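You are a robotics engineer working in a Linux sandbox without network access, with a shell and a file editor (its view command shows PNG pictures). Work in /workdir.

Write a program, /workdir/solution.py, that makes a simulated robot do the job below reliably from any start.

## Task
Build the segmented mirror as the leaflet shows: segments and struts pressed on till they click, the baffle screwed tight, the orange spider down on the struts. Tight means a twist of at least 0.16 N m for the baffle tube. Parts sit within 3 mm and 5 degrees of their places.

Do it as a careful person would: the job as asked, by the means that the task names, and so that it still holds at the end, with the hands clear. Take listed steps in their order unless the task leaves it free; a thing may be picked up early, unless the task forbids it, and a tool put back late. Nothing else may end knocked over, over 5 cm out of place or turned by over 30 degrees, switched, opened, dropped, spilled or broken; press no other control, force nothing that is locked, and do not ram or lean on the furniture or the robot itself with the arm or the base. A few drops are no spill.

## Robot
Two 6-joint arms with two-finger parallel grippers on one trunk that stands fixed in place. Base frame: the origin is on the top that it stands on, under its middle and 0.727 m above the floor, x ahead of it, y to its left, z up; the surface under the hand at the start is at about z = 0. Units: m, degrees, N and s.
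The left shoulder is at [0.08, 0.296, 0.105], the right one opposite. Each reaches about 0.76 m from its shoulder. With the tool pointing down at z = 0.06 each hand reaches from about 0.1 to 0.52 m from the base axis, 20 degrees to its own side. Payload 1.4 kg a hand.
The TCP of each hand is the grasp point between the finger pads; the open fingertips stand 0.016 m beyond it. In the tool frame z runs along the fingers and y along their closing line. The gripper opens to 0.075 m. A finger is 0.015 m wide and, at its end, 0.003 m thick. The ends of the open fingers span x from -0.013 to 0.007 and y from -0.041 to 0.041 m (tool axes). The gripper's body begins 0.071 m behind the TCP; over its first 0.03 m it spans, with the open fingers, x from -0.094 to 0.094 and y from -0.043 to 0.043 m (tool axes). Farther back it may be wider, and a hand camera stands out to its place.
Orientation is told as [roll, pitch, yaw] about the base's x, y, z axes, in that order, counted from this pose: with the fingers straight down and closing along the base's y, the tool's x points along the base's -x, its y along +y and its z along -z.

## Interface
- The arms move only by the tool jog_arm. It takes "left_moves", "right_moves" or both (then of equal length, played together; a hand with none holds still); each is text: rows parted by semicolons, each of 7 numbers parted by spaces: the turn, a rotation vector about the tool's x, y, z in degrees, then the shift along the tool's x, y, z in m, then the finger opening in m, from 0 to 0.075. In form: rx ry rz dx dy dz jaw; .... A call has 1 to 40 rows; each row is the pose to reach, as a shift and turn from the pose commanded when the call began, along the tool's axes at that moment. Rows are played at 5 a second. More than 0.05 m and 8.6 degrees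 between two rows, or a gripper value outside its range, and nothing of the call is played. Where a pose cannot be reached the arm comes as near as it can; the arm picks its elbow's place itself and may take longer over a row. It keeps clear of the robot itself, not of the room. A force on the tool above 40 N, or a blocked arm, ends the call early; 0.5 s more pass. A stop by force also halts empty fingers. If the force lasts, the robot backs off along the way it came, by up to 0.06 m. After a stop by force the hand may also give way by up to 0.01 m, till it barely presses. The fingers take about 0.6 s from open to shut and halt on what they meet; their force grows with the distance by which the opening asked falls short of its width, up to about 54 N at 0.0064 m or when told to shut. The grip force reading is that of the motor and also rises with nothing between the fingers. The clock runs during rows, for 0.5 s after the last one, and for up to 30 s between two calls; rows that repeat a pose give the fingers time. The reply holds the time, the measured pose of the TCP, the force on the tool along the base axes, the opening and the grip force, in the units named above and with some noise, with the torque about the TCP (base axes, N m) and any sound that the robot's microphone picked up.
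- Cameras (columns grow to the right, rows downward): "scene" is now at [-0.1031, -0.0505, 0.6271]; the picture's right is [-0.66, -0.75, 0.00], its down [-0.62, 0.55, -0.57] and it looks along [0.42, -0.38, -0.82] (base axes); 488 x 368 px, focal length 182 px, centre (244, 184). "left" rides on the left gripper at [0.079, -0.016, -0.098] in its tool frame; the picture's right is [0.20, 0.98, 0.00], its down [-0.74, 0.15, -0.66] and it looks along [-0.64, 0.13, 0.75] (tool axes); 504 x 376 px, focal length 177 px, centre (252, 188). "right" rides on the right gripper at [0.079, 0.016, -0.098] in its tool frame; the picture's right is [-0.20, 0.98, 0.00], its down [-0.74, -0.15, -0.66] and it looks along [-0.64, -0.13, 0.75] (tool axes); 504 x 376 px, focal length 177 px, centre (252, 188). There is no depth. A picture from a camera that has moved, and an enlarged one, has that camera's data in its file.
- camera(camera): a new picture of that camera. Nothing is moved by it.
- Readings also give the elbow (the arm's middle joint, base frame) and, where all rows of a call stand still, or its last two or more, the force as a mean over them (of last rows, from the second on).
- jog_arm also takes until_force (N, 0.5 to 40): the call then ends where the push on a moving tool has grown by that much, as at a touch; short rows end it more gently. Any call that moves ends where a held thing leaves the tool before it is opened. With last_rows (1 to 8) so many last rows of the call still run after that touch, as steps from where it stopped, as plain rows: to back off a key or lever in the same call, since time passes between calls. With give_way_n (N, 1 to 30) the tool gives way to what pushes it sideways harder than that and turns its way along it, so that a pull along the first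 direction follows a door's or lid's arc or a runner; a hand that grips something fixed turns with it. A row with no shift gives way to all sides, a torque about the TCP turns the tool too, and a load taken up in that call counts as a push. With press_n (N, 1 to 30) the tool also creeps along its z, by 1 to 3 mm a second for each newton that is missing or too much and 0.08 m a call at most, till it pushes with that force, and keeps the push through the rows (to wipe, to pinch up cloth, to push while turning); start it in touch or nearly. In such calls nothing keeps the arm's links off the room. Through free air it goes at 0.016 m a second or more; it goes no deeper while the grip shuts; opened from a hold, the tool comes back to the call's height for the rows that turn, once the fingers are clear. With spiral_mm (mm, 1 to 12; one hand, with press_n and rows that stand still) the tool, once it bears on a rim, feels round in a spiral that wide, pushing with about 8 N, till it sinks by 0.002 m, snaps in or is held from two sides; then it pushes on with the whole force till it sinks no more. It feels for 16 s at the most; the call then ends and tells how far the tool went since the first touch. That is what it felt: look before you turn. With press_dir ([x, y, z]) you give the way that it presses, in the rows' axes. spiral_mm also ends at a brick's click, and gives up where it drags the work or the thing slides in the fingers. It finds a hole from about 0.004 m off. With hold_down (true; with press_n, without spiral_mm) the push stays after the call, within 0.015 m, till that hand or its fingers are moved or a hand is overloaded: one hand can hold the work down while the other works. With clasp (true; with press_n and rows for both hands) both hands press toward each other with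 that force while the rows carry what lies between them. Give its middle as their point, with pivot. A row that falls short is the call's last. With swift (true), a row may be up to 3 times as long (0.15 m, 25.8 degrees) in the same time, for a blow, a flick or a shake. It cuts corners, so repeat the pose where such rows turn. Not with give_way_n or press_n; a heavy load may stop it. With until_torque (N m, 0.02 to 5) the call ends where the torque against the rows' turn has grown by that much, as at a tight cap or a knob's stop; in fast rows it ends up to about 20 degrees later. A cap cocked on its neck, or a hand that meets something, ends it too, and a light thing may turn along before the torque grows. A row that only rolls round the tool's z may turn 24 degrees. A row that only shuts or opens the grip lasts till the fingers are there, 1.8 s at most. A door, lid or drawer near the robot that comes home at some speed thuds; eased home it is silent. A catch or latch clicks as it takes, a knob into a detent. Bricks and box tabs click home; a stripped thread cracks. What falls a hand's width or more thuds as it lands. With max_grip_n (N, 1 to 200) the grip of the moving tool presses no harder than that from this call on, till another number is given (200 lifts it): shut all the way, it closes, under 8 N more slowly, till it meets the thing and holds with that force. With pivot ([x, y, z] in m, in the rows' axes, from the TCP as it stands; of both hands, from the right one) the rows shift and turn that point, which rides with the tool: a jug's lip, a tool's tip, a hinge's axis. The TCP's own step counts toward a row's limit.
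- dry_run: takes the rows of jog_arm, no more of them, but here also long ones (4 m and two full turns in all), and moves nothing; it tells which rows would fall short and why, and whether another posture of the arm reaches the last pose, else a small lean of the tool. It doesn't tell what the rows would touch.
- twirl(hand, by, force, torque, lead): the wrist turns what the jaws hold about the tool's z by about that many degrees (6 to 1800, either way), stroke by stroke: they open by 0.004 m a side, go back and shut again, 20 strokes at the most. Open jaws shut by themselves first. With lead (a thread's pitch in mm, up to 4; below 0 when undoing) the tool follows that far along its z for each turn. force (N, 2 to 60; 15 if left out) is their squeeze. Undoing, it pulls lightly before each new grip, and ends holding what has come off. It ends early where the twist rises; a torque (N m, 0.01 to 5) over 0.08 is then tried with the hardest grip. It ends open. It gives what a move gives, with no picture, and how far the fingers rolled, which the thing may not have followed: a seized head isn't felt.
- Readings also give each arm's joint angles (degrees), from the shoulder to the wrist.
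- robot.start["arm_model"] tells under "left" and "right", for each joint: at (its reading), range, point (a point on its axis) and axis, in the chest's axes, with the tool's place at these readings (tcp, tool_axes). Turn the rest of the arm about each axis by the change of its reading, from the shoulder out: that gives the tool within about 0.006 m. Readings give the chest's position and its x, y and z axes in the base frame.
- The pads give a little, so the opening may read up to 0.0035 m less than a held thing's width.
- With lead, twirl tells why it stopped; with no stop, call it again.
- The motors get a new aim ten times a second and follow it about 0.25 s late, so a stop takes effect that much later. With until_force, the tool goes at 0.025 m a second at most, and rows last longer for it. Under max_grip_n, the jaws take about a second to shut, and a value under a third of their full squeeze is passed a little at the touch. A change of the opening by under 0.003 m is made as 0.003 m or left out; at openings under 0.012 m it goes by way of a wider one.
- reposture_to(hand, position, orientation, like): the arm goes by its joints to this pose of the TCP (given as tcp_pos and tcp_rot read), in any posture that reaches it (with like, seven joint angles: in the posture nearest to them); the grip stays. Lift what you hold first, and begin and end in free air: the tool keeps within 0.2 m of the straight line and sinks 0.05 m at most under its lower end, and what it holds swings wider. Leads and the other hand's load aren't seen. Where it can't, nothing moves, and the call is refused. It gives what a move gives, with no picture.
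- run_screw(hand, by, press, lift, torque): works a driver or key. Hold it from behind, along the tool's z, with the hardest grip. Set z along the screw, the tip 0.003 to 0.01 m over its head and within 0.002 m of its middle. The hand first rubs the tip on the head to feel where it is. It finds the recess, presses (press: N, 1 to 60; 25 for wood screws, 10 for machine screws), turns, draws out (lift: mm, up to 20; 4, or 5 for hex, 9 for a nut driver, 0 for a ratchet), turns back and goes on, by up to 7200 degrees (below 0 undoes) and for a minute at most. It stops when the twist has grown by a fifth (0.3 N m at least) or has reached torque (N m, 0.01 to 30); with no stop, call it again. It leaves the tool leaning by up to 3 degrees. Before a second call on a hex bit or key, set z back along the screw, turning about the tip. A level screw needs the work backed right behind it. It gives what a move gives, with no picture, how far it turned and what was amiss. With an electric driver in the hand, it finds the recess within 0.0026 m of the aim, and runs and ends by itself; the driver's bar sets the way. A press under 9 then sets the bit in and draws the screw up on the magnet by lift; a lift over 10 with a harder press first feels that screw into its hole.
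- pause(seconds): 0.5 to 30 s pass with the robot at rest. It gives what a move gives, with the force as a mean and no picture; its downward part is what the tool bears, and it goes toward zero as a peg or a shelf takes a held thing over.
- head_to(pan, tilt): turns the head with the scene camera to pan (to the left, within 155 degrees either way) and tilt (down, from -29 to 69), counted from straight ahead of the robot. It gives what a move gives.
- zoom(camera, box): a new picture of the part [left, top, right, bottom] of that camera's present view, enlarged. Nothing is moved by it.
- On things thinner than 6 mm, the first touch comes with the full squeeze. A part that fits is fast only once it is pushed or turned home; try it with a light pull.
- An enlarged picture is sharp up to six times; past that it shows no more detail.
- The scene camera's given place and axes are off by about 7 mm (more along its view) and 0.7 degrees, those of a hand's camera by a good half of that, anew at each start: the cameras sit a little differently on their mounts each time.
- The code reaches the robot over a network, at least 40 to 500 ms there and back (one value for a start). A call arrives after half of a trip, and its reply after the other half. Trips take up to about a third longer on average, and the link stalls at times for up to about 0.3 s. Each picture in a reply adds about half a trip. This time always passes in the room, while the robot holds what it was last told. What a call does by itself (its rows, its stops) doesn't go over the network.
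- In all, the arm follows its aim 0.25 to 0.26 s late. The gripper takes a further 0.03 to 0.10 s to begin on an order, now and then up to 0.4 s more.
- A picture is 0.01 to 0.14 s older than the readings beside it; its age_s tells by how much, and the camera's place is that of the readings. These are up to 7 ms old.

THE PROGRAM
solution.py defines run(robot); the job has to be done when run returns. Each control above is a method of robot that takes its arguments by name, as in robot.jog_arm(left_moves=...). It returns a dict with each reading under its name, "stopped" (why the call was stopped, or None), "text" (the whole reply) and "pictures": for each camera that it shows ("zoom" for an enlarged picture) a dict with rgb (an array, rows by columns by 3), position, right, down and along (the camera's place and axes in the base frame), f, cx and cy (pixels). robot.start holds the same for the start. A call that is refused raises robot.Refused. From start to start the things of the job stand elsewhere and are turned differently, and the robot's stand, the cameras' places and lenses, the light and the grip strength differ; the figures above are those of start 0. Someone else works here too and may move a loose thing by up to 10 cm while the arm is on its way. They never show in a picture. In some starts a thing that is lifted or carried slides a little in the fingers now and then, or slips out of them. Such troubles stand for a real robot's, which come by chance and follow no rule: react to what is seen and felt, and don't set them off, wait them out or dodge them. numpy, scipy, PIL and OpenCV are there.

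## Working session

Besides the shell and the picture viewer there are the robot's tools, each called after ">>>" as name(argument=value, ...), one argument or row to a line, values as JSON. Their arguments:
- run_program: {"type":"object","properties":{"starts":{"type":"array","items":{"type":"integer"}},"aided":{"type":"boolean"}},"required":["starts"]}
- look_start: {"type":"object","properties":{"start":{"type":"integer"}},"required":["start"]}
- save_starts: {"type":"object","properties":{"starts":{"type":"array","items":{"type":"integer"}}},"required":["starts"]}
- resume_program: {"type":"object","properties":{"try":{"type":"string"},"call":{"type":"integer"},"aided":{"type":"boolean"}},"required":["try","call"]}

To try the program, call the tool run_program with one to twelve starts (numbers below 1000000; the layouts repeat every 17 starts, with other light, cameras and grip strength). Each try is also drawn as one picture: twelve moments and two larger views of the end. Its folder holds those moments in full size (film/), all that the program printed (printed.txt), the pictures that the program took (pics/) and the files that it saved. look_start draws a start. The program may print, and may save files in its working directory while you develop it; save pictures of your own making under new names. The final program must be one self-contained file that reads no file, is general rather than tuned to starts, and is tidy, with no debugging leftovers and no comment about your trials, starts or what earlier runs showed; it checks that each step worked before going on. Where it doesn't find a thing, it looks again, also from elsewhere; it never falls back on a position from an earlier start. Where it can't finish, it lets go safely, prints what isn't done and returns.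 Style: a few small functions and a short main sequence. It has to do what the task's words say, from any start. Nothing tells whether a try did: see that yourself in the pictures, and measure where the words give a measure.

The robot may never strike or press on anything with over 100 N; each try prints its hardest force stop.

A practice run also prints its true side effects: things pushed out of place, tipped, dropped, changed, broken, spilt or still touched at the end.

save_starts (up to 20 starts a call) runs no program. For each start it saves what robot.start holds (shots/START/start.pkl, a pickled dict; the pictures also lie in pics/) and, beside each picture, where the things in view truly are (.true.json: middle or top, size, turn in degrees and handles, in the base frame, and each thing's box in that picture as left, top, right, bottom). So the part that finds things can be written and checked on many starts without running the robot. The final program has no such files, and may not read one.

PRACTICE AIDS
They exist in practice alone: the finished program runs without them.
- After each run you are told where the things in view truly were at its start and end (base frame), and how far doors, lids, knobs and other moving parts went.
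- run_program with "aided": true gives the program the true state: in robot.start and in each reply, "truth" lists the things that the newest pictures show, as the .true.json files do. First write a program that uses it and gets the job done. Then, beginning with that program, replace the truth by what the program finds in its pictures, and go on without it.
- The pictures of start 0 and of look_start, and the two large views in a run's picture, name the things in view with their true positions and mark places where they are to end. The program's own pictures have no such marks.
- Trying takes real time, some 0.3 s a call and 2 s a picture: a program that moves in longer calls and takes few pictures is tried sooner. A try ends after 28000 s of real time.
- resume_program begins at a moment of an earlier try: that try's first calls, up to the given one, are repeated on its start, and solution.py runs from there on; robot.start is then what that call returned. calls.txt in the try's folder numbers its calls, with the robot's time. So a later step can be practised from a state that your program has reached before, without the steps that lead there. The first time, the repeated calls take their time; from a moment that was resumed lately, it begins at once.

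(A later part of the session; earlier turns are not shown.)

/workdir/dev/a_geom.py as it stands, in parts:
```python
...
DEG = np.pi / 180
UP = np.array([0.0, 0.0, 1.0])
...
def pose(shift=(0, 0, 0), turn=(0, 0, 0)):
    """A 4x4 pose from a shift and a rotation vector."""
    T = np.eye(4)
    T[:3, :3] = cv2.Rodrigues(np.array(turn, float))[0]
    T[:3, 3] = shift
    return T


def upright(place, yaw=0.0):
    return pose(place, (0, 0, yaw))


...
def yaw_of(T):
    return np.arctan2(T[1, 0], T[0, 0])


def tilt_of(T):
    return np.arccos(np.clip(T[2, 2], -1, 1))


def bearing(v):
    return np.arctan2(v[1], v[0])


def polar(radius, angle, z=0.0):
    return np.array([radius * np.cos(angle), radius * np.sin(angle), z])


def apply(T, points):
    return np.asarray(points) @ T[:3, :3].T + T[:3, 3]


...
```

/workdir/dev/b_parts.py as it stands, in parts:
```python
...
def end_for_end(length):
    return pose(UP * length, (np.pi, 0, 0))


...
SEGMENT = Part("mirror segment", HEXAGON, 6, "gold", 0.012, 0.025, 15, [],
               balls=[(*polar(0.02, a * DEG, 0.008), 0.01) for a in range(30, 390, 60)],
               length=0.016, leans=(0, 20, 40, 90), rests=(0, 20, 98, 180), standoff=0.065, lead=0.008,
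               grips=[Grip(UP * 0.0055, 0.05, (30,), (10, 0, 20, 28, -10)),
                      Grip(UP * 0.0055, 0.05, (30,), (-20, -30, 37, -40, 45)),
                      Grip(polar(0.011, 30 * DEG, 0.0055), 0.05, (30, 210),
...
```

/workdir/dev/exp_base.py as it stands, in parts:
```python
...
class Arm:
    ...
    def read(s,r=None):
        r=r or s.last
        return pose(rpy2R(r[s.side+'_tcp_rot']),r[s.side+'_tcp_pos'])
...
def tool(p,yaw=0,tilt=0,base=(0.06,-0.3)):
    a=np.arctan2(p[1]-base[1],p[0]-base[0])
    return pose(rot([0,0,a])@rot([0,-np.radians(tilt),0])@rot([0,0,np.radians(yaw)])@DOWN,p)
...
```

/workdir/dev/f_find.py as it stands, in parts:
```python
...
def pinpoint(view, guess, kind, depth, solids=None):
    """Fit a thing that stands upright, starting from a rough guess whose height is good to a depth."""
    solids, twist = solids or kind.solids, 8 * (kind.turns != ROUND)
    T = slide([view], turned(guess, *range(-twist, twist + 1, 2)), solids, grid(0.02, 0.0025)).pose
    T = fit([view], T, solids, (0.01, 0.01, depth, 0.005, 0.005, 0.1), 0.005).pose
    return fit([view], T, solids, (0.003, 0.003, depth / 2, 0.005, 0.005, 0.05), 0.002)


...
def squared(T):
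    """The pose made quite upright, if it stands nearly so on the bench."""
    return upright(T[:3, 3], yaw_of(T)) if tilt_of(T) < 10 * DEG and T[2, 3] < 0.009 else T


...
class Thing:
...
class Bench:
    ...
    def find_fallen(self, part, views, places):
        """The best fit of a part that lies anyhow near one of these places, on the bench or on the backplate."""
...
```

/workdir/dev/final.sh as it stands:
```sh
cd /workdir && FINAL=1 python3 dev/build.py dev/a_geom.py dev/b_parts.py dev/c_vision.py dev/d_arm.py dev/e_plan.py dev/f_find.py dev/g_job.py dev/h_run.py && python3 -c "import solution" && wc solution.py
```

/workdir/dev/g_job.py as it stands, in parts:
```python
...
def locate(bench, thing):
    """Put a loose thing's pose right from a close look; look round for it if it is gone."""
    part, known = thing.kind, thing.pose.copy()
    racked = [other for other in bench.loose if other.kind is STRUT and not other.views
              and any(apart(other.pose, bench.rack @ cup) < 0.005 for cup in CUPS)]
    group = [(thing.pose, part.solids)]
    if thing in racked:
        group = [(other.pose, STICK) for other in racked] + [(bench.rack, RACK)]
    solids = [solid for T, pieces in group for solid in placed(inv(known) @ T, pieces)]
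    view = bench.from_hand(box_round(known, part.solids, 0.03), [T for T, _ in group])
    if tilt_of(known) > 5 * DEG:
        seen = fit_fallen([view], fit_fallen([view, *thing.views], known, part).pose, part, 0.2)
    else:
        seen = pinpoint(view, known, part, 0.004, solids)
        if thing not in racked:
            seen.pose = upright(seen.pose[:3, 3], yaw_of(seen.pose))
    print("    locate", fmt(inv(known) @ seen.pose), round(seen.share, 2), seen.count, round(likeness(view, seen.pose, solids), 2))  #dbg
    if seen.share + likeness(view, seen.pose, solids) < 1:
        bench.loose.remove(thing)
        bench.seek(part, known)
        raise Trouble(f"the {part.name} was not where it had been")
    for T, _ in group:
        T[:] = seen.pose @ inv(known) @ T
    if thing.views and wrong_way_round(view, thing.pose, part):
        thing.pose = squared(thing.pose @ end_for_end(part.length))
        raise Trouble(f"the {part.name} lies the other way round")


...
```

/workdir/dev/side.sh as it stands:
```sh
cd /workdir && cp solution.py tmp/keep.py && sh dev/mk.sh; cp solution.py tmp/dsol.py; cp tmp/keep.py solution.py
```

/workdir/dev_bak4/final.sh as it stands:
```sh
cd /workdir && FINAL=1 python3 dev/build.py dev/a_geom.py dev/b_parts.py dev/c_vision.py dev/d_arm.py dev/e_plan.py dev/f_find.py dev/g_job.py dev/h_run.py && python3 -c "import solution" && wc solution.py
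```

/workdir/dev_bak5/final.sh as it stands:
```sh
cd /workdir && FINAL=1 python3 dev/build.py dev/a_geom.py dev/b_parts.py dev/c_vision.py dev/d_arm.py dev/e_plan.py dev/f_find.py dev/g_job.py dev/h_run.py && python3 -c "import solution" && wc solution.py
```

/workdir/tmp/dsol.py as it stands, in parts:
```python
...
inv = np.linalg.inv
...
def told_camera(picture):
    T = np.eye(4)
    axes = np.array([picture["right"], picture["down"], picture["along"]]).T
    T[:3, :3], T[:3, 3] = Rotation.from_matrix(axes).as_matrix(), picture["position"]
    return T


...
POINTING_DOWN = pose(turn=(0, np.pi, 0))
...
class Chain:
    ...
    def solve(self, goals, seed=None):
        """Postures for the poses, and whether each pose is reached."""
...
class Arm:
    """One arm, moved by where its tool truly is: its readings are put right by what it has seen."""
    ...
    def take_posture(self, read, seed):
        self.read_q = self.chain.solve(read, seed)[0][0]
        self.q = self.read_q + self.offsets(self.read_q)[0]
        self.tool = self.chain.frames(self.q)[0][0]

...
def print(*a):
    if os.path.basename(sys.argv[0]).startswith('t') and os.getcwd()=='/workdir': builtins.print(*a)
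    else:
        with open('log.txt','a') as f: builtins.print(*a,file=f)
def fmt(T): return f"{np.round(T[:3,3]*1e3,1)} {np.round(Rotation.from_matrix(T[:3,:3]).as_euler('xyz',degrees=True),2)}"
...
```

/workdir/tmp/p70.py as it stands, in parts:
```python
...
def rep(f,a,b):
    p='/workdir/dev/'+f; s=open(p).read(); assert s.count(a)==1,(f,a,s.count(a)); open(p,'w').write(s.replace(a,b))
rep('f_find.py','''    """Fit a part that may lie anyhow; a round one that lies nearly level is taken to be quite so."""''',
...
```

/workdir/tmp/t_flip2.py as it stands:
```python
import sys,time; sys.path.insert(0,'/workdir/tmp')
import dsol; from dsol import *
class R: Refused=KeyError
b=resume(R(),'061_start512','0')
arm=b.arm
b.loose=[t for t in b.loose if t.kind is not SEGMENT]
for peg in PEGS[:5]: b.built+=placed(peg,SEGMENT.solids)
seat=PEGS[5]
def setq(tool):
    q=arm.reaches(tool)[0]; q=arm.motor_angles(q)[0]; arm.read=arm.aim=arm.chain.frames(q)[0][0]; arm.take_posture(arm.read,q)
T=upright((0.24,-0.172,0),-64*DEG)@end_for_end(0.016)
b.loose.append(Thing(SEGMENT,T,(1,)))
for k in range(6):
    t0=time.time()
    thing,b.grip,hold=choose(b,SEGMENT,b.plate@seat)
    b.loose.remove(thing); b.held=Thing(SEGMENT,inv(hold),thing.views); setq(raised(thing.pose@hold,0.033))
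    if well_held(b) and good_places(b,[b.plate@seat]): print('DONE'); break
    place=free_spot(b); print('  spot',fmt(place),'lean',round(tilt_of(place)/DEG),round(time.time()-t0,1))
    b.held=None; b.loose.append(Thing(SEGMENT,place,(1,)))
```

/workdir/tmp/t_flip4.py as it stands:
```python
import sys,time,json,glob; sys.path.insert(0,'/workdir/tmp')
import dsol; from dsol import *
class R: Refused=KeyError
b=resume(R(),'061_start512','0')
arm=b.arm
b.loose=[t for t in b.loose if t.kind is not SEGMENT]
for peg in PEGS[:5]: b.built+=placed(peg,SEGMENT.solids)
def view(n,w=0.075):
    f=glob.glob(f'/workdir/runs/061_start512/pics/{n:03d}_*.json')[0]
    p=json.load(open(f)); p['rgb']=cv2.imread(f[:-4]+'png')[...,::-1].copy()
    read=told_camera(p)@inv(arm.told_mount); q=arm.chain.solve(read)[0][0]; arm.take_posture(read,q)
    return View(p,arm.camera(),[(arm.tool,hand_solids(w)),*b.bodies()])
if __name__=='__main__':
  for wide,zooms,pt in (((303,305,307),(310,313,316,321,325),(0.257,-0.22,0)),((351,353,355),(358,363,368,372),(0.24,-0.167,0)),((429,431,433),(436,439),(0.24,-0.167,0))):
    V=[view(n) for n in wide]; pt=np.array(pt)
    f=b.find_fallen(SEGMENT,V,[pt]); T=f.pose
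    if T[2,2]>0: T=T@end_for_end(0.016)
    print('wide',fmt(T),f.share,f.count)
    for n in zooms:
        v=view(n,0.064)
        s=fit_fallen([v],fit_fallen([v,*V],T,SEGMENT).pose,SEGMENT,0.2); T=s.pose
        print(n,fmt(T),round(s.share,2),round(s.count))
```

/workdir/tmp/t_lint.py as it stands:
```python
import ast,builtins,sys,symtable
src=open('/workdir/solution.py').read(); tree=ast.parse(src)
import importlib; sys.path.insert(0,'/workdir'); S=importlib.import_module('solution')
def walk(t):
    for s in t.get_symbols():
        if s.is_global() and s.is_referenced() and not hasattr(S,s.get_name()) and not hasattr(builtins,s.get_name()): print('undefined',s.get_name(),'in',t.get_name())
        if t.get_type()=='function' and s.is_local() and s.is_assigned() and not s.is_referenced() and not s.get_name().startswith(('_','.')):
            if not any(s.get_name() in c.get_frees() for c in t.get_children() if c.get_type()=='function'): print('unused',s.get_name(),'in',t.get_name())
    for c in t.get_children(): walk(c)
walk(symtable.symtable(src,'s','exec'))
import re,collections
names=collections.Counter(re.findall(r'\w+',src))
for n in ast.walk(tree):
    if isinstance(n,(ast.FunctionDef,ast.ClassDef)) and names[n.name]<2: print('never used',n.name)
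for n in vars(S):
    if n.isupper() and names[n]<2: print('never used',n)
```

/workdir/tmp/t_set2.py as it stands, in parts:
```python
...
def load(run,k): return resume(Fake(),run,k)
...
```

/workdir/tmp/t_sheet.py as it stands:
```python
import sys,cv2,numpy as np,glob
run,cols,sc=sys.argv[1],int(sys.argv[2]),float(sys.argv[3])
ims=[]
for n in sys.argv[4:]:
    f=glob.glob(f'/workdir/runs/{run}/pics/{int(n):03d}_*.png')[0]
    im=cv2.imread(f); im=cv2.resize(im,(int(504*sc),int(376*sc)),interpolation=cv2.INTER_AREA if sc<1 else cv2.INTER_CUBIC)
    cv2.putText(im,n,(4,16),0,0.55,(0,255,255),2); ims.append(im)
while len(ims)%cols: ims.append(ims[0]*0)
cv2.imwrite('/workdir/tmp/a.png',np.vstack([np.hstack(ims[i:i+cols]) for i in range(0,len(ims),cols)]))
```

```bash
cd /workdir; ls runs/061_start515/pics/*.png | sed 's/.*\///; s/.png//' | head -100 | tr '\n' ' '; python3 - <<'EOF'
L=[l.split() for l in open('/workdir/runs/061_start515/calls.txt')]
t=0;o=[]
for l in L[:330]:
    o.append(f"{l[0]}:{l[3][0]}{float(l[1])-t:.1f}"); t=float(l[1])
print(' '.join(o))
EOF
cat tmp/e.py
```

```text
000_left 000_right 000_scene 004_scene 005_zoom 008_left 010_zoom 011_left 014_left 017_left 019_left 022_left 023_scene 024_scene 025_zoom 026_zoom 028_zoom 029_zoom 030_zoom 031_zoom 032_zoom 033_zoom 034_zoom 035_zoom 036_zoom 037_zoom 039_left 040_zoom 041_zoom 044_zoom 048_zoom 054_zoom 057_zoom 060_zoom 066_zoom 091_zoom 095_zoom 101_zoom 103_zoom 107_zoom 111_zoom 134_zoom 144_zoom 149_zoom 152_zoom 156_zoom 165_zoom 186_zoom 190_zoom 197_zoom 199_zoom 202_zoom 213_zoom 233_zoom 239_zoom 243_zoom 245_zoom 253_zoom 257_zoom 280_zoom 285_zoom 291_zoom 296_zoom 302_zoom 305_zoom 310_zoom 312_zoom 328_zoom 331_zoom 338_zoom 340_zoom 351_zoom 357_zoom 379_zoom 383_zoom 393_zoom 395_zoom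 405_zoom 409_zoom 459_zoom 463_zoom 468_zoom 470_zoom 476_zoom 482_zoom 502_zoom 507_zoom 514_zoom 516_zoom 519_zoom 524_zoom 544_zoom 549_zoom 560_zoom 562_zoom 566_zoom 571_zoom 593_zoom 603_left 615_left 1:j2.8 2:j2.9 3:c0.1 4:z4.3 5:j2.6 6:c0.1 7:j1.9 8:z0.2 9:c0.3 10:j7.5 11:c0.1 12:j6.6 13:c0.2 14:j4.4 15:c0.1 16:j2.2 17:c0.2 18:c0.8 19:c5.0 20:z4.5 21:z1.3 22:z1.8 23:z0.3 24:z0.3 25:z0.4 26:z0.3 27:z0.4 28:z0.6 29:z0.3 30:z0.3 31:z5.8 32:c0.5 33:z4.4 34:z1.7 35:j4.3 36:z0.2 37:j2.1 38:j1.0 39:z0.2 40:j2.1 41:j1.0 42:j1.5 43:j1.8 44:z0.2 45:j4.4 46:z0.1 47:j2.0 48:j1.1 49:z0.1 50:j1.9 51:j1.1 52:j1.0 53:j1.1 54:z0.1 55:j1.4 56:j0.9 57:j0.8 58:j0.9 59:j0.8 60:j0.8 61:j0.9 62:j0.8 63:j0.9 64:j0.8 65:j0.9 66:j0.8 67:j0.9 68:j0.8 69:j0.8 70:j0.9 71:j1.0 72:j1.7 73:j2.2 74:j3.3 75:z0.2 76:j2.1 77:j1.0 78:z0.2 79:j2.1 80:j1.0 81:j1.5 82:j1.8 83:z0.2 84:j3.7 85:z0.2 86:j2.0 87:j1.0 88:z0.2 89:j2.0 90:j1.1 91:j1.0 92:z0.1 93:j1.4 94:j0.8 95:j0.9 96:j0.8 97:j0.9 98:j0.8 99:j0.9 100:j0.8 101:j0.9 102:j0.8 103:j0.9 104:j0.8 105:j0.8 106:j0.9 107:j0.8 108:j1.1 109:j1.4 110:j2.3 111:j4.8 112:z0.1 113:j2.1 114:j1.0 115:j1.1 116:j1.0 117:j1.1 118:j1.0 119:j1.1 120:j1.0 121:z0.2 122:j2.1 123:j1.0 124:j1.5 125:j1.8 126:z0.1 127:j4.8 128:z0.1 129:j2.0 130:j1.1 131:j1.0 132:z0.2 133:j2.0 134:j1.0 135:j1.0 136:j1.1 137:j1.0 138:j1.1 139:j1.0 140:z0.2 141:j1.4 142:j0.8 143:j0.8 144:j0.9 145:j0.8 146:j0.9 147:j0.8 148:j0.9 149:j0.8 150:j0.9 151:j0.8 152:j0.8 153:j0.9 154:j0.8 155:j1.1 156:j1.4 157:j2.3 158:j3.3 159:z0.2 160:j2.1 161:j1.0 162:j1.1 163:z0.1 164:j2.1 165:j1.0 166:j1.1 167:j1.4 168:j1.9 169:z0.1 170:j3.6 171:z0.2 172:j2.0 173:j1.1 174:z0.1 175:j2.0 176:j1.1 177:j1.0 178:j1.1 179:j1.0 180:j1.1 181:j1.0 182:j1.1 183:j1.0 184:z0.1 185:j1.5 186:j0.9 187:j0.8 188:j0.8 189:j0.9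 190:j0.8 191:j0.9 192:j1.0 193:j0.9 194:j0.8 195:j0.9 196:j0.8 197:j0.9 198:j0.8 199:j1.1 200:j1.2 201:j2.3 202:j3.0 203:z0.2 204:j2.1 205:j1.1 206:j1.0 207:j1.1 208:z0.1 209:j2.1 210:j1.5 211:j1.8 212:z0.2 213:j3.3 214:z0.2 215:j2.1 216:j1.0 217:j1.0 218:j1.1 219:j1.1 220:j1.0 221:z0.1 222:j2.1 223:j1.1 224:j1.0 225:z0.1 226:j1.5 227:j0.9 228:j0.8 229:j0.8 230:j0.9 231:j0.8 232:j0.9 233:j0.8 234:j0.9 235:j0.8 236:j0.9 237:j0.8 238:j0.9 239:j0.8 240:j0.9 241:j0.8 242:j1.1 243:j1.4 244:j2.2 245:j3.9 246:z0.1 247:j1.5 248:j1.9 249:j0.8 250:j8.1 251:z0.2 252:j1.9 253:j1.8 254:j0.8 255:j4.3 256:z0.1 257:j1.6 258:j1.8 259:j0.9 260:j6.1 261:z0.2 262:j1.2 263:j1.7 264:j0.8 265:j4.5 266:z0.1 267:j2.2 268:j1.0 269:z0.2 270:j2.1 271:j1.0 272:j1.5 273:j1.8 274:z0.2 275:j2.7 276:z0.1 277:j2.2 278:j1.0 279:j1.1 280:j0.8 281:j0.9 282:j0.8 283:j0.8 284:j0.9 285:j0.9 286:j0.8 287:j1.0 288:j1.5 289:j2.2 290:j2.3 291:z0.1 292:j2.1 293:j1.1 294:z0.1 295:j2.1 296:j1.1 297:j1.1 298:j1.4 299:j1.9 300:z0.1 301:j6.2 302:z0.1 303:j2.1 304:j1.0 305:j1.1 306:j1.0 307:j1.1 308:j1.0 309:j1.1 310:j1.0 311:j1.1 312:z0.1 313:j2.1 314:j1.1 315:j1.0 316:j1.1 317:j1.0 318:z0.2 319:j1.5 320:j0.8 321:j0.9 322:j0.8 323:j0.9 324:j0.8 325:j0.8 326:j0.9 327:j0.8 328:j0.9 329:j0.8 330:j0.9
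RESUME=None
LAST=11
def run(robot):
    global VERB; VERB=False
    robot=ROBOT[0]=Counting(robot); b=None
    try:
        if RESUME: b=resume(robot,*RESUME); first=RESUME[1]
        else:
            b=Bench(robot); first=0
            b.find_backplate(); b.orient(b.calibrate()); print('errors',np.round(b.arm.error[:12]/DEG,2),np.round(b.arm.error[12:]*1e3,1))
            b.survey({FULL_RACK:1,SEGMENT:6,BAFFLE:1,SPIDER:1}); truth_check(b)
        for k in range(first,LAST):
            checkpoint(b,k); mount(b,*STEPS[k])
        checkpoint(b,LAST); stand_clear(b); print('parked',fmt(b.arm.tool))
    except Trouble as t: print('FAILED',t)
    finally:
        save(error=b.arm and b.arm.error,mount=b.arm and b.arm.mount,plate=b.plate)
```

```bash
cd /workdir; cp dev_bak5/f_find.py dev/f_find.py; grep -n "squared\|tilt_of" dev/*.py; grep -n "^def turned" -A4 dev/a_geom.py; python3 tmp/t_sheet.py 061_start515 4 0.7 280 285 291 296 302 305 310 312; cat > tmp/t_515.py <<'EOF'
import sys,time,json,glob,pickle; sys.path.insert(0,'/workdir/tmp')
import dsol; from dsol import *
class R: Refused=KeyError
r=R(); r.start=pickle.load(open('/workdir/shots/515/start.pkl','rb')); arm=Arm(r,'left')
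for n in (280,285,291,296,302,305,310,312):
    p=json.load(open(f'/workdir/runs/061_start515/pics/{n}_zoom.json')); read=told_camera(p)@inv(arm.told_mount)
    q=arm.chain.solve(read)[0][0]; arm.take_posture(read,q)
    print(n,fmt(arm.tool@POINTING_DOWN),np.round(np.degrees(q)))
EOF
python3 tmp/t_515.py
```

```text
dev/a_geom.py:77:def tilt_of(T):
dev/f_find.py:56:def squared(T):
dev/f_find.py:58:    return upright(T[:3, 3], yaw_of(T)) if tilt_of(T) < 10 * DEG and T[2, 3] < 0.009 else T
dev/f_find.py:291:                self.loose.append(Thing(part, squared(found.pose), tuple(views)))
dev/g_job.py:73:    lean = tilt_of(place) / DEG
dev/g_job.py:91:    if tilt_of(known) > 5 * DEG:
dev/g_job.py:105:        thing.pose = squared(thing.pose @ end_for_end(part.length))
dev/g_job.py:174:    warily = {"until_force": 20} if tilt_of(thing.pose) > 5 * DEG else {}
dev/g_job.py:267:    if held.views or held.unseen or tilt_of(place) > DEG:
dev/g_job.py:372:    elif norm(miss[:3, 3]) > 0.004 or tilt_of(miss) > 2.5 * DEG:
38:def turned(T, *degrees):
39-    """A pose turned about its own z by each of these angles."""
40-    return [T @ upright((0, 0, 0), angle * DEG) for angle in degrees]
41-
42-
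   . 0.0 tool [397.6 297.  132.9] [-0.3  0.   0.3] F [-0.4 -0.1  0.1] w 0.0751 0.1 []
280 [ 97.9 173.7  86.5] [ 3.69 -8.99 12.04] [ 67. -28. 133.  77. 100.  79.]
285 [126.9 177.   84.5] [  -4.14  -10.08 -166.32] [ 68. -26. 133.  79.  81. -99.]
291 [113.3 177.   85.3] [  -2.31    3.28 -107.39] [ 76. -18. 130.  73.  90. -31.]
296 [ 82.8 168.   80.6] [  3.33 -29.15  11.16] [ 96. -23. 133.  83. 116. 112.]
302 [118.7 163.1  90.8] [  1.62  13.37 -46.78] [ 61.  -5. 121.  77.  88.  14.]
305 [113.7 168.9  56.7] [  1.66  13.85 -47.03] [ 61.  -4. 128.  69.  88.  14.]
310 [110.2 171.1  57.9] [  1.74  13.51 -47.21] [ 62.  -5. 129.  70.  88.  14.]
312 [163.3 117.4  55.6] [  1.12  13.63 -47.26] [ 57.  11. 112.  70.  89.  10.]
```

View /workdir/tmp/a.png

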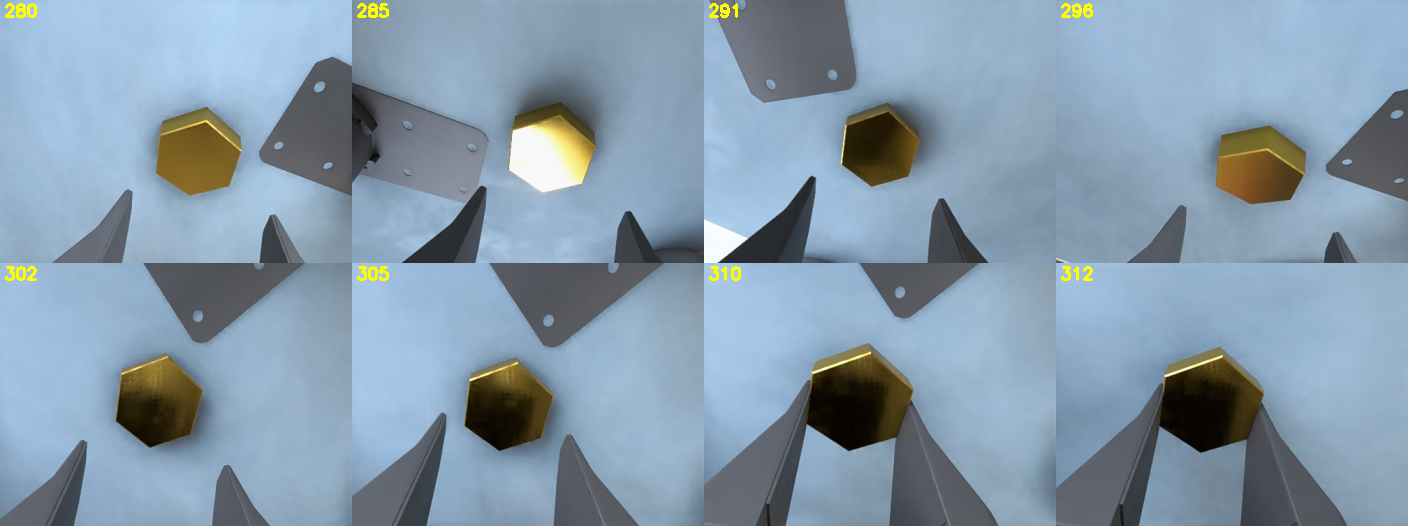

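```bash
cd /workdir/tmp; cat > p71.py <<'EOF'
def rep(f,a,b):
    p='/workdir/dev/'+f; s=open(p).read(); assert s.count(a)==1,(f,a,s.count(a)); open(p,'w').write(s.replace(a,b))
rep('a_geom.py','''    return np.arccos(np.clip(T[2, 2], -1, 1))
''','''    return np.arccos(np.clip(T[2, 2], -1, 1))


def slant_of(T):
    """How far a pose is from standing level, either way up."""
    return min(tilt_of(T), np.pi - tilt_of(T))


def levelled(T):
    return upright(T[:3, 3], yaw_of(T)) @ pose(turn=(np.pi * (T[2, 2] < 0), 0, 0))
''')
rep('f_find.py','''def squared(T):
    """The pose made quite upright, if it stands nearly so on the bench."""
    return upright(T[:3, 3], yaw_of(T)) if tilt_of(T) < 10 * DEG and T[2, 3] < 0.009 else T
''','''def squared(T, part):
    """A part's pose made quite level, if it stands nearly so on the bench, on its foot or on its head."""
    lower_end = min(T[2, 3], apply(T, UP * part.length)[2])
    return levelled(T) if slant_of(T) < 10 * DEG and lower_end < 0.009 else T
''')
rep('f_find.py','squared(found.pose)','squared(found.pose, part)')
rep('f_find.py','"""Fit a thing that stands upright, starting','"""Fit a thing that stands level, starting')
rep('g_job.py','if tilt_of(known) > 5 * DEG:','if slant_of(known) > 5 * DEG:')
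rep('g_job.py','seen.pose = upright(seen.pose[:3, 3], yaw_of(seen.pose))','seen.pose = levelled(seen.pose)')
rep('g_job.py','squared(thing.pose @ end_for_end(part.length))','squared(thing.pose @ end_for_end(part.length), part)')
rep('g_job.py','if tilt_of(thing.pose) > 5 * DEG else {}','if slant_of(thing.pose) > 5 * DEG else {}')
EOF
python3 p71.py; cd ..; sh dev/side.sh; cat > tmp/t_flip5.py <<'EOF'
import sys; sys.path.insert(0,'/workdir/tmp')
from t_flip4 import *
for wide,zooms,pt in (((303,305,307),(310,313,316,321,325),(0.257,-0.22,0)),((351,353,355),(358,363,368,372),(0.24,-0.167,0)),((429,431,433),(436,439),(0.24,-0.167,0)),((461,463,465),(467,470),(0.24,-0.167,0)),((493,495,497),(499,504),(0.24,-0.167,0))):
    V=[view(n) for n in wide]; pt=np.array(pt)
    f=b.find_fallen(SEGMENT,V,[pt]); T=f.pose
    if T[2,2]>0: T=T@end_for_end(0.016)
    print('wide',fmt(T),round(f.share,2),round(f.count))
    thing=Thing(SEGMENT,squared(T,SEGMENT),tuple(V)); b.loose.append(thing)
    for n in zooms:
        v=view(n,0.064); v.bodies=[x for x in v.bodies if x[0] is not thing.pose]
        b.from_hand=lambda *a: v
        locate(b,thing); print(n,fmt(thing.pose))
    b.loose.remove(thing)
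EOF
python3 tmp/t_flip5.py | grep -v fallen & python3 tmp/t_flip2.py; wait
```

```text
  choose mirror segment [ 240. -172.   16.] [180.   0. -64.] tilt 140 score -8.46
  spot [ 248.8 -127.1   26.8] [  99.22   29.68 -161.41] lean 98 16.8
  choose mirror segment [ 248.8 -127.1   26.8] [  99.22   29.68 -161.41] tilt 60 score -3.21
  spot [ 245.5 -121.7    8.4] [ 17.5   -9.85 177.48] lean 20 1.8
  choose mirror segment [ 245.5 -121.7    8.4] [ 17.5   -9.85 177.48] tilt 10 score 1.1
DONE
wide [ 258.9 -222.3   16.2] [-176.68    4.52  -89.83] 0.89 128
    locate [-0.7  1.2 -1.9] [0.   0.   0.77] 0.91 107.99999999518501 0.97
    ends 20.36167 nan
310 [ 257.7 -221.6   18.1] [-180.     0.   -90.6]
    locate [-1.   0.4 -0.5] [ 0.    0.   -0.21] 0.77 99.9999999959996 0.97
    ends 8.4640875 nan
313 [ 257.4 -220.6   18.6] [-180.      0.    -90.38]
    locate [ 0.8 -0.2  0. ] [0.   0.   0.21] 0.85 110.99999999575434 0.97
    ends 10.673811 nan
316 [ 257.5 -221.4   18.6] [-180.      0.    -90.59]
    locate [ 0.8 -0.8  0.6] [0.   0.   0.03] 0.76 97.9999999962669 0.96
    ends 9.150213 nan
321 [ 258.3 -222.2   18. ] [-180.      0.    -90.62]
    locate [ 0.8  1.3 -0. ] [ 0.    0.   -0.01] 0.95 123.99999999522284 0.94
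    ends 4.3481183 nan
325 [ 257.  -223.    18.1] [-180.     0.   -90.6]
wide [ 238.9 -169.7   16. ] [179.79  -3.43  16.43] 0.81 106
    locate [-1.6 -0.6 -2.8] [0.  0.  0.2] 0.86 113.99999999528052 0.96
    ends 8.489627 nan
358 [ 237.2 -169.6   18.8] [180.     0.    16.24]
    locate [ 0.3  0.5 -0.7] [0.   0.   0.12] 0.7 88.99999999639088 0.98
    ends 9.689146 nan
363 [ 237.6 -170.    19.5] [180.     0.    16.12]
    locate [-1.2  1.3  0.2] [0.   0.   0.51] 0.74 94.99999999595825 0.96
    ends 4.067203 nan
368 [ 236.9 -171.6   19.3] [180.     0.    15.61]
    locate [-0.  -0.9  0.4] [ 0.    0.   -0.27] 0.93 118.9999999949218 0.96
    ends 3.4281723 nan
372 [ 236.6 -170.8   18.9] [180.     0.    15.88]
wide [ 238.9 -169.7   15.4] [-175.01   -0.49  -43.84] 0.81 104
    locate [-0.4  2.1 -3.3] [0.   0.   0.41] 0.78 88.99999999593166 0.95
    ends 4.913722 nan
436 [ 237.1 -170.9   18.8] [180.     0.   -44.25]
    locate [-0.1  0.2 -0.1] [ 0.    0.   -0.04] 0.98 108.99999999510628 0.94
    ends 5.5131383 nan
439 [ 236.8 -170.9   18.9] [180.     0.   -44.21]
wide [ 239.  -169.    16.4] [178.04   3.45 136.3 ] 0.82 107
    locate [ 1.  -2.2 -2.3] [ 0.    0.   -0.04] 0.94 121.99999999513388 0.96
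    ends 3.6954267 nan
467 [ 236.8 -169.9   18.7] [180.     0.   136.34]
    locate [-1.1 -0.3  0.2] [0.   0.   0.21] 0.82 104.99999999552782 0.96
    ends 4.011212 nan
470 [ 237.4 -170.8   18.5] [180.     0.   136.14]
wide [ 240.1 -169.3   16.4] [-179.66   -0.53   -4.  ] 0.92 121
    locate [-2.4  1.1 -2.3] [0.  0.  0.1] 0.95 123.99999999483035 0.97
    ends 5.0117936 nan
499 [ 237.6 -170.2   18.6] [180.    0.   -4.1]
    locate [-0.   0.2 -0.7] [0.   0.   0.21] 0.82 105.99999999584752 0.96
    ends 4.2424006 nan
504 [ 237.5 -170.4   19.3] [180.     0.    -4.31]
```

```bash
cd /workdir; sh dev/final.sh; python3 tmp/t_lint.py | tail -8; awk 'length>120' solution.py | wc -l; diff tmp/final_v3.py solution.py; cp solution.py tmp/final_v4.py
```

```text
 1594  9761 77341 solution.py
unused hop in route
unused yaws in search
unused rises in sight_backplate
unused axis in sight_backplate
unused guesses in hints
unused shifts in hints
unused tip in holds
unused attitudes in free_spot
0
80a81,89
> def slant_of(T):
>     """How far a pose is from standing level, either way up."""
>     return min(tilt_of(T), np.pi - tilt_of(T))
> 
> 
> def levelled(T):
>     return upright(T[:3, 3], yaw_of(T)) @ pose(turn=(np.pi * (T[2, 2] < 0), 0, 0))
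> 
> 
234c243,244
< STEEPEST = 66   # with a hand that leans more, a part can only be laid on its side
---
> STEEPEST = 66       # with a hand that leans more, a part can only be laid on its side
> OVERTURNED = 150    # and with one that leans more than this, only on its head
801c811
<     """Fit a thing that stands upright, starting from a rough guess whose height is good to a depth."""
---
>     """Fit a thing that stands level, starting from a rough guess whose height is good to a depth."""
849,851c859,862
< def squared(T):
<     """The pose made quite upright, if it stands nearly so on the bench."""
<     return upright(T[:3, 3], yaw_of(T)) if tilt_of(T) < 10 * DEG and T[2, 3] < 0.009 else T
---
> def squared(T, part):
>     """A part's pose made quite level, if it stands nearly so on the bench, on its foot or on its head."""
>     lower_end = min(T[2, 3], apply(T, UP * part.length)[2])
>     return levelled(T) if slant_of(T) < 10 * DEG and lower_end < 0.009 else T
1077c1088
<                 self.loose.append(Thing(part, squared(found.pose), tuple(views)))
---
>                 self.loose.append(Thing(part, squared(found.pose, part), tuple(views)))
1152c1163,1164
<         tools, there = holds(part, grip, tilt), -2.5 if abs(tilt) < STEEPEST else -6
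---
>         tools = holds(part, grip, tilt)
>         there = -2.5 if abs(tilt) < STEEPEST else -6 if abs(tilt) < OVERTURNED else -9
1200c1212
<     if tilt_of(known) > 5 * DEG:
---
>     if slant_of(known) > 5 * DEG:
1205c1217
<             seen.pose = upright(seen.pose[:3, 3], yaw_of(seen.pose))
---
>             seen.pose = levelled(seen.pose)
1213c1225
<         thing.pose = squared(thing.pose @ end_for_end(part.length))
---
>         thing.pose = squared(thing.pose @ end_for_end(part.length), part)
1281c1293
<     warily = {"until_force": 20} if tilt_of(thing.pose) > 5 * DEG else {}
---
>     warily = {"until_force": 20} if slant_of(thing.pose) > 5 * DEG else {}
```

>>> run_program(
  starts=[512,518,519,520,521,522],
)

```text
start 512: the program ran to its end; ended at 774 s after 508 calls; force stops 0; side effects: none; picture: runs/063_start512/film.png
truly, at the start (base frame, m): secondary mirror spider middle [0.492, -0.609, 0.014], turned -174.0 degrees; mirror segment middle [0.169, 0.064, 0.008], turned -65.0 degrees; mirror segment middle [0.32, -0.135, 0.008], turned 53.0 degrees; mirror segment middle [0.319, -0.392, 0.008], turned 100.0 degrees; mirror segment middle [0.264, -0.047, 0.008], turned -121.0 degrees; mirror segment middle [0.163, -0.184, 0.008], turned 53.0 degrees; mirror segment middle [0.071, -0.12, 0.008], turned 94.0 degrees; baffle tube middle [0.382, -0.45, 0.028], turned 160.0 degrees; carbon strut middle [0.513, -0.4, 0.069], turned -45.0 degrees; carbon strut middle [0.548, -0.435, 0.069], turned -45.0 degrees; carbon strut middle [0.583, -0.47, 0.069], turned -45.0 degrees
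truly, at the end (base frame, m): secondary mirror spider middle [0.417, -0.276, 0.159], turned -165.0 degrees; mirror segment middle [0.447, -0.291, 0.04], turned -105.0 degrees; mirror segment middle [0.36, -0.268, 0.04], turned 15.0 degrees; mirror segment middle [0.373, -0.218, 0.04], turned 135.0 degrees; mirror segment middle [0.46, -0.241, 0.04], turned -105.0 degrees; mirror segment middle [0.397, -0.305, 0.04], turned 15.0 degrees; mirror segment middle [0.424, -0.204, 0.04], turned 15.0 degrees; baffle tube middle [0.41, -0.255, 0.056], turned -174.0 degrees; carbon strut middle [0.474, -0.191, 0.094], turned 0.0 degrees; carbon strut middle [0.323, -0.231, 0.094], turned -15.0 degrees; carbon strut middle [0.433, -0.342, 0.094], turned -30.0 degrees; coil shield middle [-0.113, 0.156, 0.01], turned -45.0 degrees; valve core middle [-0.17, 0.226, 0.046], turned -45.0 degrees
the mirror segment is not in the fingers; trying again
The mirror is built.

start 518: the program ran to its end; ended at 920 s after 526 calls; force stops 0; side effects: none; picture: runs/063_start518/film.png
truly, at the start (base frame, m): secondary mirror spider middle [0.5, -0.593, 0.014], turned 170.0 degrees; mirror segment middle [0.264, -0.323, 0.008], turned 41.0 degrees; mirror segment middle [0.136, -0.102, 0.008], turned 32.0 degrees; mirror segment middle [0.015, -0.151, 0.008], turned 15.0 degrees; mirror segment middle [0.19, -0.201, 0.008], turned 34.0 degrees; mirror segment middle [0.241, 0.132, 0.008], turned -152.0 degrees; mirror segment middle [0.147, 0.044, 0.008], turned 54.0 degrees; baffle tube middle [0.215, -0.412, 0.028], turned 90.0 degrees; carbon strut middle [0.442, -0.329, 0.069], turned -45.0 degrees; carbon strut middle [0.477, -0.364, 0.069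], turned -45.0 degrees; carbon strut middle [0.513, -0.4, 0.069], turned -45.0 degrees; leaflet middle [0.517, -0.051, 0.133], turned -43.0 degrees
truly, at the end (base frame, m): secondary mirror spider middle [0.345, -0.205, 0.159], turned -165.0 degrees; mirror segment middle [0.353, -0.134, 0.04], turned -165.0 degrees; mirror segment middle [0.39, -0.17, 0.04], turned 15.0 degrees; mirror segment middle [0.289, -0.197, 0.04], turned -105.0 degrees; mirror segment middle [0.303, -0.147, 0.04], turned 75.0 degrees; mirror segment middle [0.326, -0.234, 0.04], turned 135.0 degrees; baffle tube middle [0.339, -0.184, 0.056], turned 175.0 degrees; carbon strut middle [0.403, -0.12, 0.094], turned 15.0 degrees; carbon strut middle [0.252, -0.161, 0.094], turned 15.0 degrees; leaflet middle [0.517, -0.051, 0.133], turned -43.0 degrees; coil shield middle [-0.184, 0.226, 0.01], turned -45.0 degrees
the hand was stopped on its way to the mirror segment; trying again
The mirror is built.

start 519: the program ran to its end; ended at 767 s after 535 calls; force stops 0; side effects: none; picture: runs/063_start519/film.png
truly, at the start (base frame, m): secondary mirror spider middle [0.213, -0.093, 0.014], turned -162.0 degrees; mirror segment middle [0.323, 0.426, 0.008], turned 120.0 degrees; mirror segment middle [0.151, 0.229, 0.008], turned -150.0 degrees; mirror segment middle [0.437, 0.366, 0.008], turned 22.0 degrees; mirror segment middle [0.271, 0.293, 0.008], turned 23.0 degrees; mirror segment middle [0.498, 0.628, 0.008], turned 65.0 degrees; baffle tube middle [0.058, 0.142, 0.028], turned -129.0 degrees; carbon strut middle [0.237, 0.124, 0.069], turned -135.0 degrees; carbon strut middle [0.202, 0.088, 0.069], turned -135.0 degrees; carbon strut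 middle [0.166, 0.053, 0.069], turned -135.0 degrees; leaflet middle [0.569, 0.097, 0.133], turned -127.0 degrees
truly, at the end (base frame, m): secondary mirror spider middle [0.398, 0.21, 0.159], turned -135.0 degrees; mirror segment middle [0.345, 0.19, 0.04], turned 45.0 degrees; mirror segment middle [0.419, 0.263, 0.04], turned -74.0 degrees; mirror segment middle [0.395, 0.176, 0.04], turned -75.0 degrees; mirror segment middle [0.368, 0.277, 0.04], turned 105.0 degrees; mirror segment middle [0.432, 0.213, 0.04], turned 45.0 degrees; mirror segment middle [0.332, 0.24, 0.04], turned 106.0 degrees; baffle tube middle [0.382, 0.226, 0.056], turned -77.0 degrees; carbon strut middle [0.445, 0.163, 0.094], turned -104.0 degrees; carbon strut middle [0.405, 0.313, 0.094], turned -75.0 degrees; carbon strut middle [0.295, 0.203, 0.094], turned -90.0 degrees; computer board middle [-0.093, -0.122, 0.02], turned -140.0 degrees; battery board middle [-0.173, -0.202, 0.022], turned -131.0 degrees
The mirror is built.

start 520: the program ran to its end; ended at 790 s after 586 calls; force stops 0; side effects: none; picture: runs/063_start520/film.png
truly, at the start (base frame, m): secondary mirror spider middle [0.449, -0.553, 0.014], turned 127.0 degrees; mirror segment middle [0.252, -0.096, 0.008], turned -103.0 degrees; mirror segment middle [0.23, -0.285, 0.008], turned 178.0 degrees; mirror segment middle [0.278, -0.372, 0.008], turned -39.0 degrees; mirror segment middle [0.151, -0.194, 0.008], turned -141.0 degrees; mirror segment middle [-0.002, -0.198, 0.008], turned 76.0 degrees; mirror segment middle [0.179, -0.002, 0.008], turned -91.0 degrees; baffle tube middle [0.239, -0.447, 0.028], turned 36.0 degrees; carbon strut middle [0.477, -0.364,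 0.069], turned -45.0 degrees; carbon strut middle [0.513, -0.4, 0.069], turned -45.0 degrees; carbon strut middle [0.548, -0.435, 0.069], turned -45.0 degrees; leaflet middle [0.57, -0.152, 0.133], turned -50.0 degrees
truly, at the end (base frame, m): secondary mirror spider middle [0.381, -0.241, 0.159], turned -165.0 degrees; mirror segment middle [0.412, -0.256, 0.04], turned -165.0 degrees; mirror segment middle [0.338, -0.182, 0.04], turned -105.0 degrees; mirror segment middle [0.388, -0.169, 0.04], turned -45.0 degrees; mirror segment middle [0.325, -0.233, 0.04], turned -105.0 degrees; mirror segment middle [0.361, -0.269, 0.04], turned -165.0 degrees; mirror segment middle [0.425, -0.206, 0.04], turned -105.0 degrees; baffle tube middle [0.375, -0.219, 0.056], turned 94.0 degrees; carbon strut middle [0.438, -0.156, 0.094], turned 0.0 degrees; carbon strut middle [0.288, -0.196, 0.094], turned 16.0 degrees; carbon strut middle [0.398, -0.306, 0.094], turned -30.0 degrees; coil shield middle [-0.148, 0.191, 0.01], turned -45.0 degrees; valve core middle [-0.205, 0.262, 0.046], turned -45.0 degrees
the hand was stopped on its way to the mirror segment; trying again
The mirror is built.

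start 521: the program ran to its end; ended at 828 s after 535 calls; force stops 0; side effects: none; picture: runs/063_start521/film.png
truly, at the start (base frame, m): secondary mirror spider middle [0.671, 0.395, 0.014], turned 62.0 degrees; mirror segment middle [0.178, 0.28, 0.008], turned 91.0 degrees; mirror segment middle [0.46, 0.235, 0.008], turned 0.0 degrees; mirror segment middle [0.396, 0.073, 0.008], turned 150.0 degrees; mirror segment middle [0.107, 0.128, 0.008], turned 118.0 degrees; mirror segment middle [0.271, -0.088, 0.008], turned 177.0 degrees; mirror segment middle [0.251, 0.173, 0.008], turned -87.0 degrees; baffle tube middle [0.35, 0.135, 0.028], turned -140.0 degrees; carbon strut middle [0.47, 0.442, 0.069], turned 45.0 degrees; carbon strut middle [0.506, 0.477, 0.069], turned 45.0 degrees; leaflet middle [0.223, 0.558, 0.133], turned 46.0 degrees
truly, at the end (base frame, m): secondary mirror spider middle [0.31, 0.356, 0.159], turned 45.0 degrees; mirror segment middle [0.375, 0.326, 0.04], turned 165.0 degrees; mirror segment middle [0.362, 0.376, 0.04], turned 45.0 degrees; mirror segment middle [0.275, 0.353, 0.04], turned -135.0 degrees; mirror segment middle [0.339, 0.289, 0.04], turned 165.0 degrees; mirror segment middle [0.288, 0.303, 0.04], turned 165.0 degrees; mirror segment middle [0.312, 0.39, 0.04], turned -15.0 degrees; baffle tube middle [0.325, 0.339, 0.056], turned -90.0 degrees; carbon strut middle [0.262, 0.403, 0.094], turned 46.0 degrees; carbon strut middle [0.302, 0.252, 0.094], turned 1.0 degrees; carbon strut middle [0.412, 0.363, 0.094], turned 29.0 degrees; leaflet middle [0.223, 0.558, 0.133], turned 46.0 degrees
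The mirror is built.

start 522: the program ran to its end; ended at 848 s after 582 calls; force stops 0; side effects: none; picture: runs/063_start522/film.png
truly, at the start (base frame, m): secondary mirror spider middle [0.627, -0.657, 0.014], turned -131.0 degrees; mirror segment middle [0.26, -0.277, 0.008], turned -24.0 degrees; mirror segment middle [0.15, -0.213, 0.008], turned -104.0 degrees; mirror segment middle [0.35, -0.37, 0.008], turned 149.0 degrees; mirror segment middle [0.248, -0.163, 0.008], turned -24.0 degrees; mirror segment middle [0.286, -0.071, 0.008], turned -55.0 degrees; mirror segment middle [0.103, -0.028, 0.008], turned 69.0 degrees; baffle tube middle [0.443, -0.505, 0.028], turned -161.0 degrees; carbon strut middle [0.513, -0.4, 0.069], turned -45.0 degrees; carbon strut middle [0.548, -0.435, 0.069], turned -45.0 degrees; carbon strut middle [0.583, -0.47, 0.069], turned -45.0 degrees; coil shield middle [-0.113, 0.156, 0.01], turned -45.0 degrees
truly, at the end (base frame, m): secondary mirror spider middle [0.426, -0.239, 0.159], turned -45.0 degrees; mirror segment middle [0.373, -0.218, 0.04], turned -105.0 degrees; mirror segment middle [0.424, -0.204, 0.04], turned 75.0 degrees; mirror segment middle [0.46, -0.241, 0.04], turned -45.0 degrees; mirror segment middle [0.36, -0.268, 0.04], turned -46.0 degrees; baffle tube middle [0.41, -0.255, 0.056], turned -176.0 degrees; carbon strut middle [0.474, -0.191, 0.094], turned 0.0 degrees; carbon strut middle [0.323, -0.231, 0.094], turned 1.0 degrees; coil shield middle [-0.113, 0.156, 0.01], turned -45.0 degrees; valve core middle [-0.17, 0.226, 0.046], turned -45.0 degrees; leaflet middle [0.56, -0.128, 0.133], turned -45.0 degrees
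The mirror is built.
```

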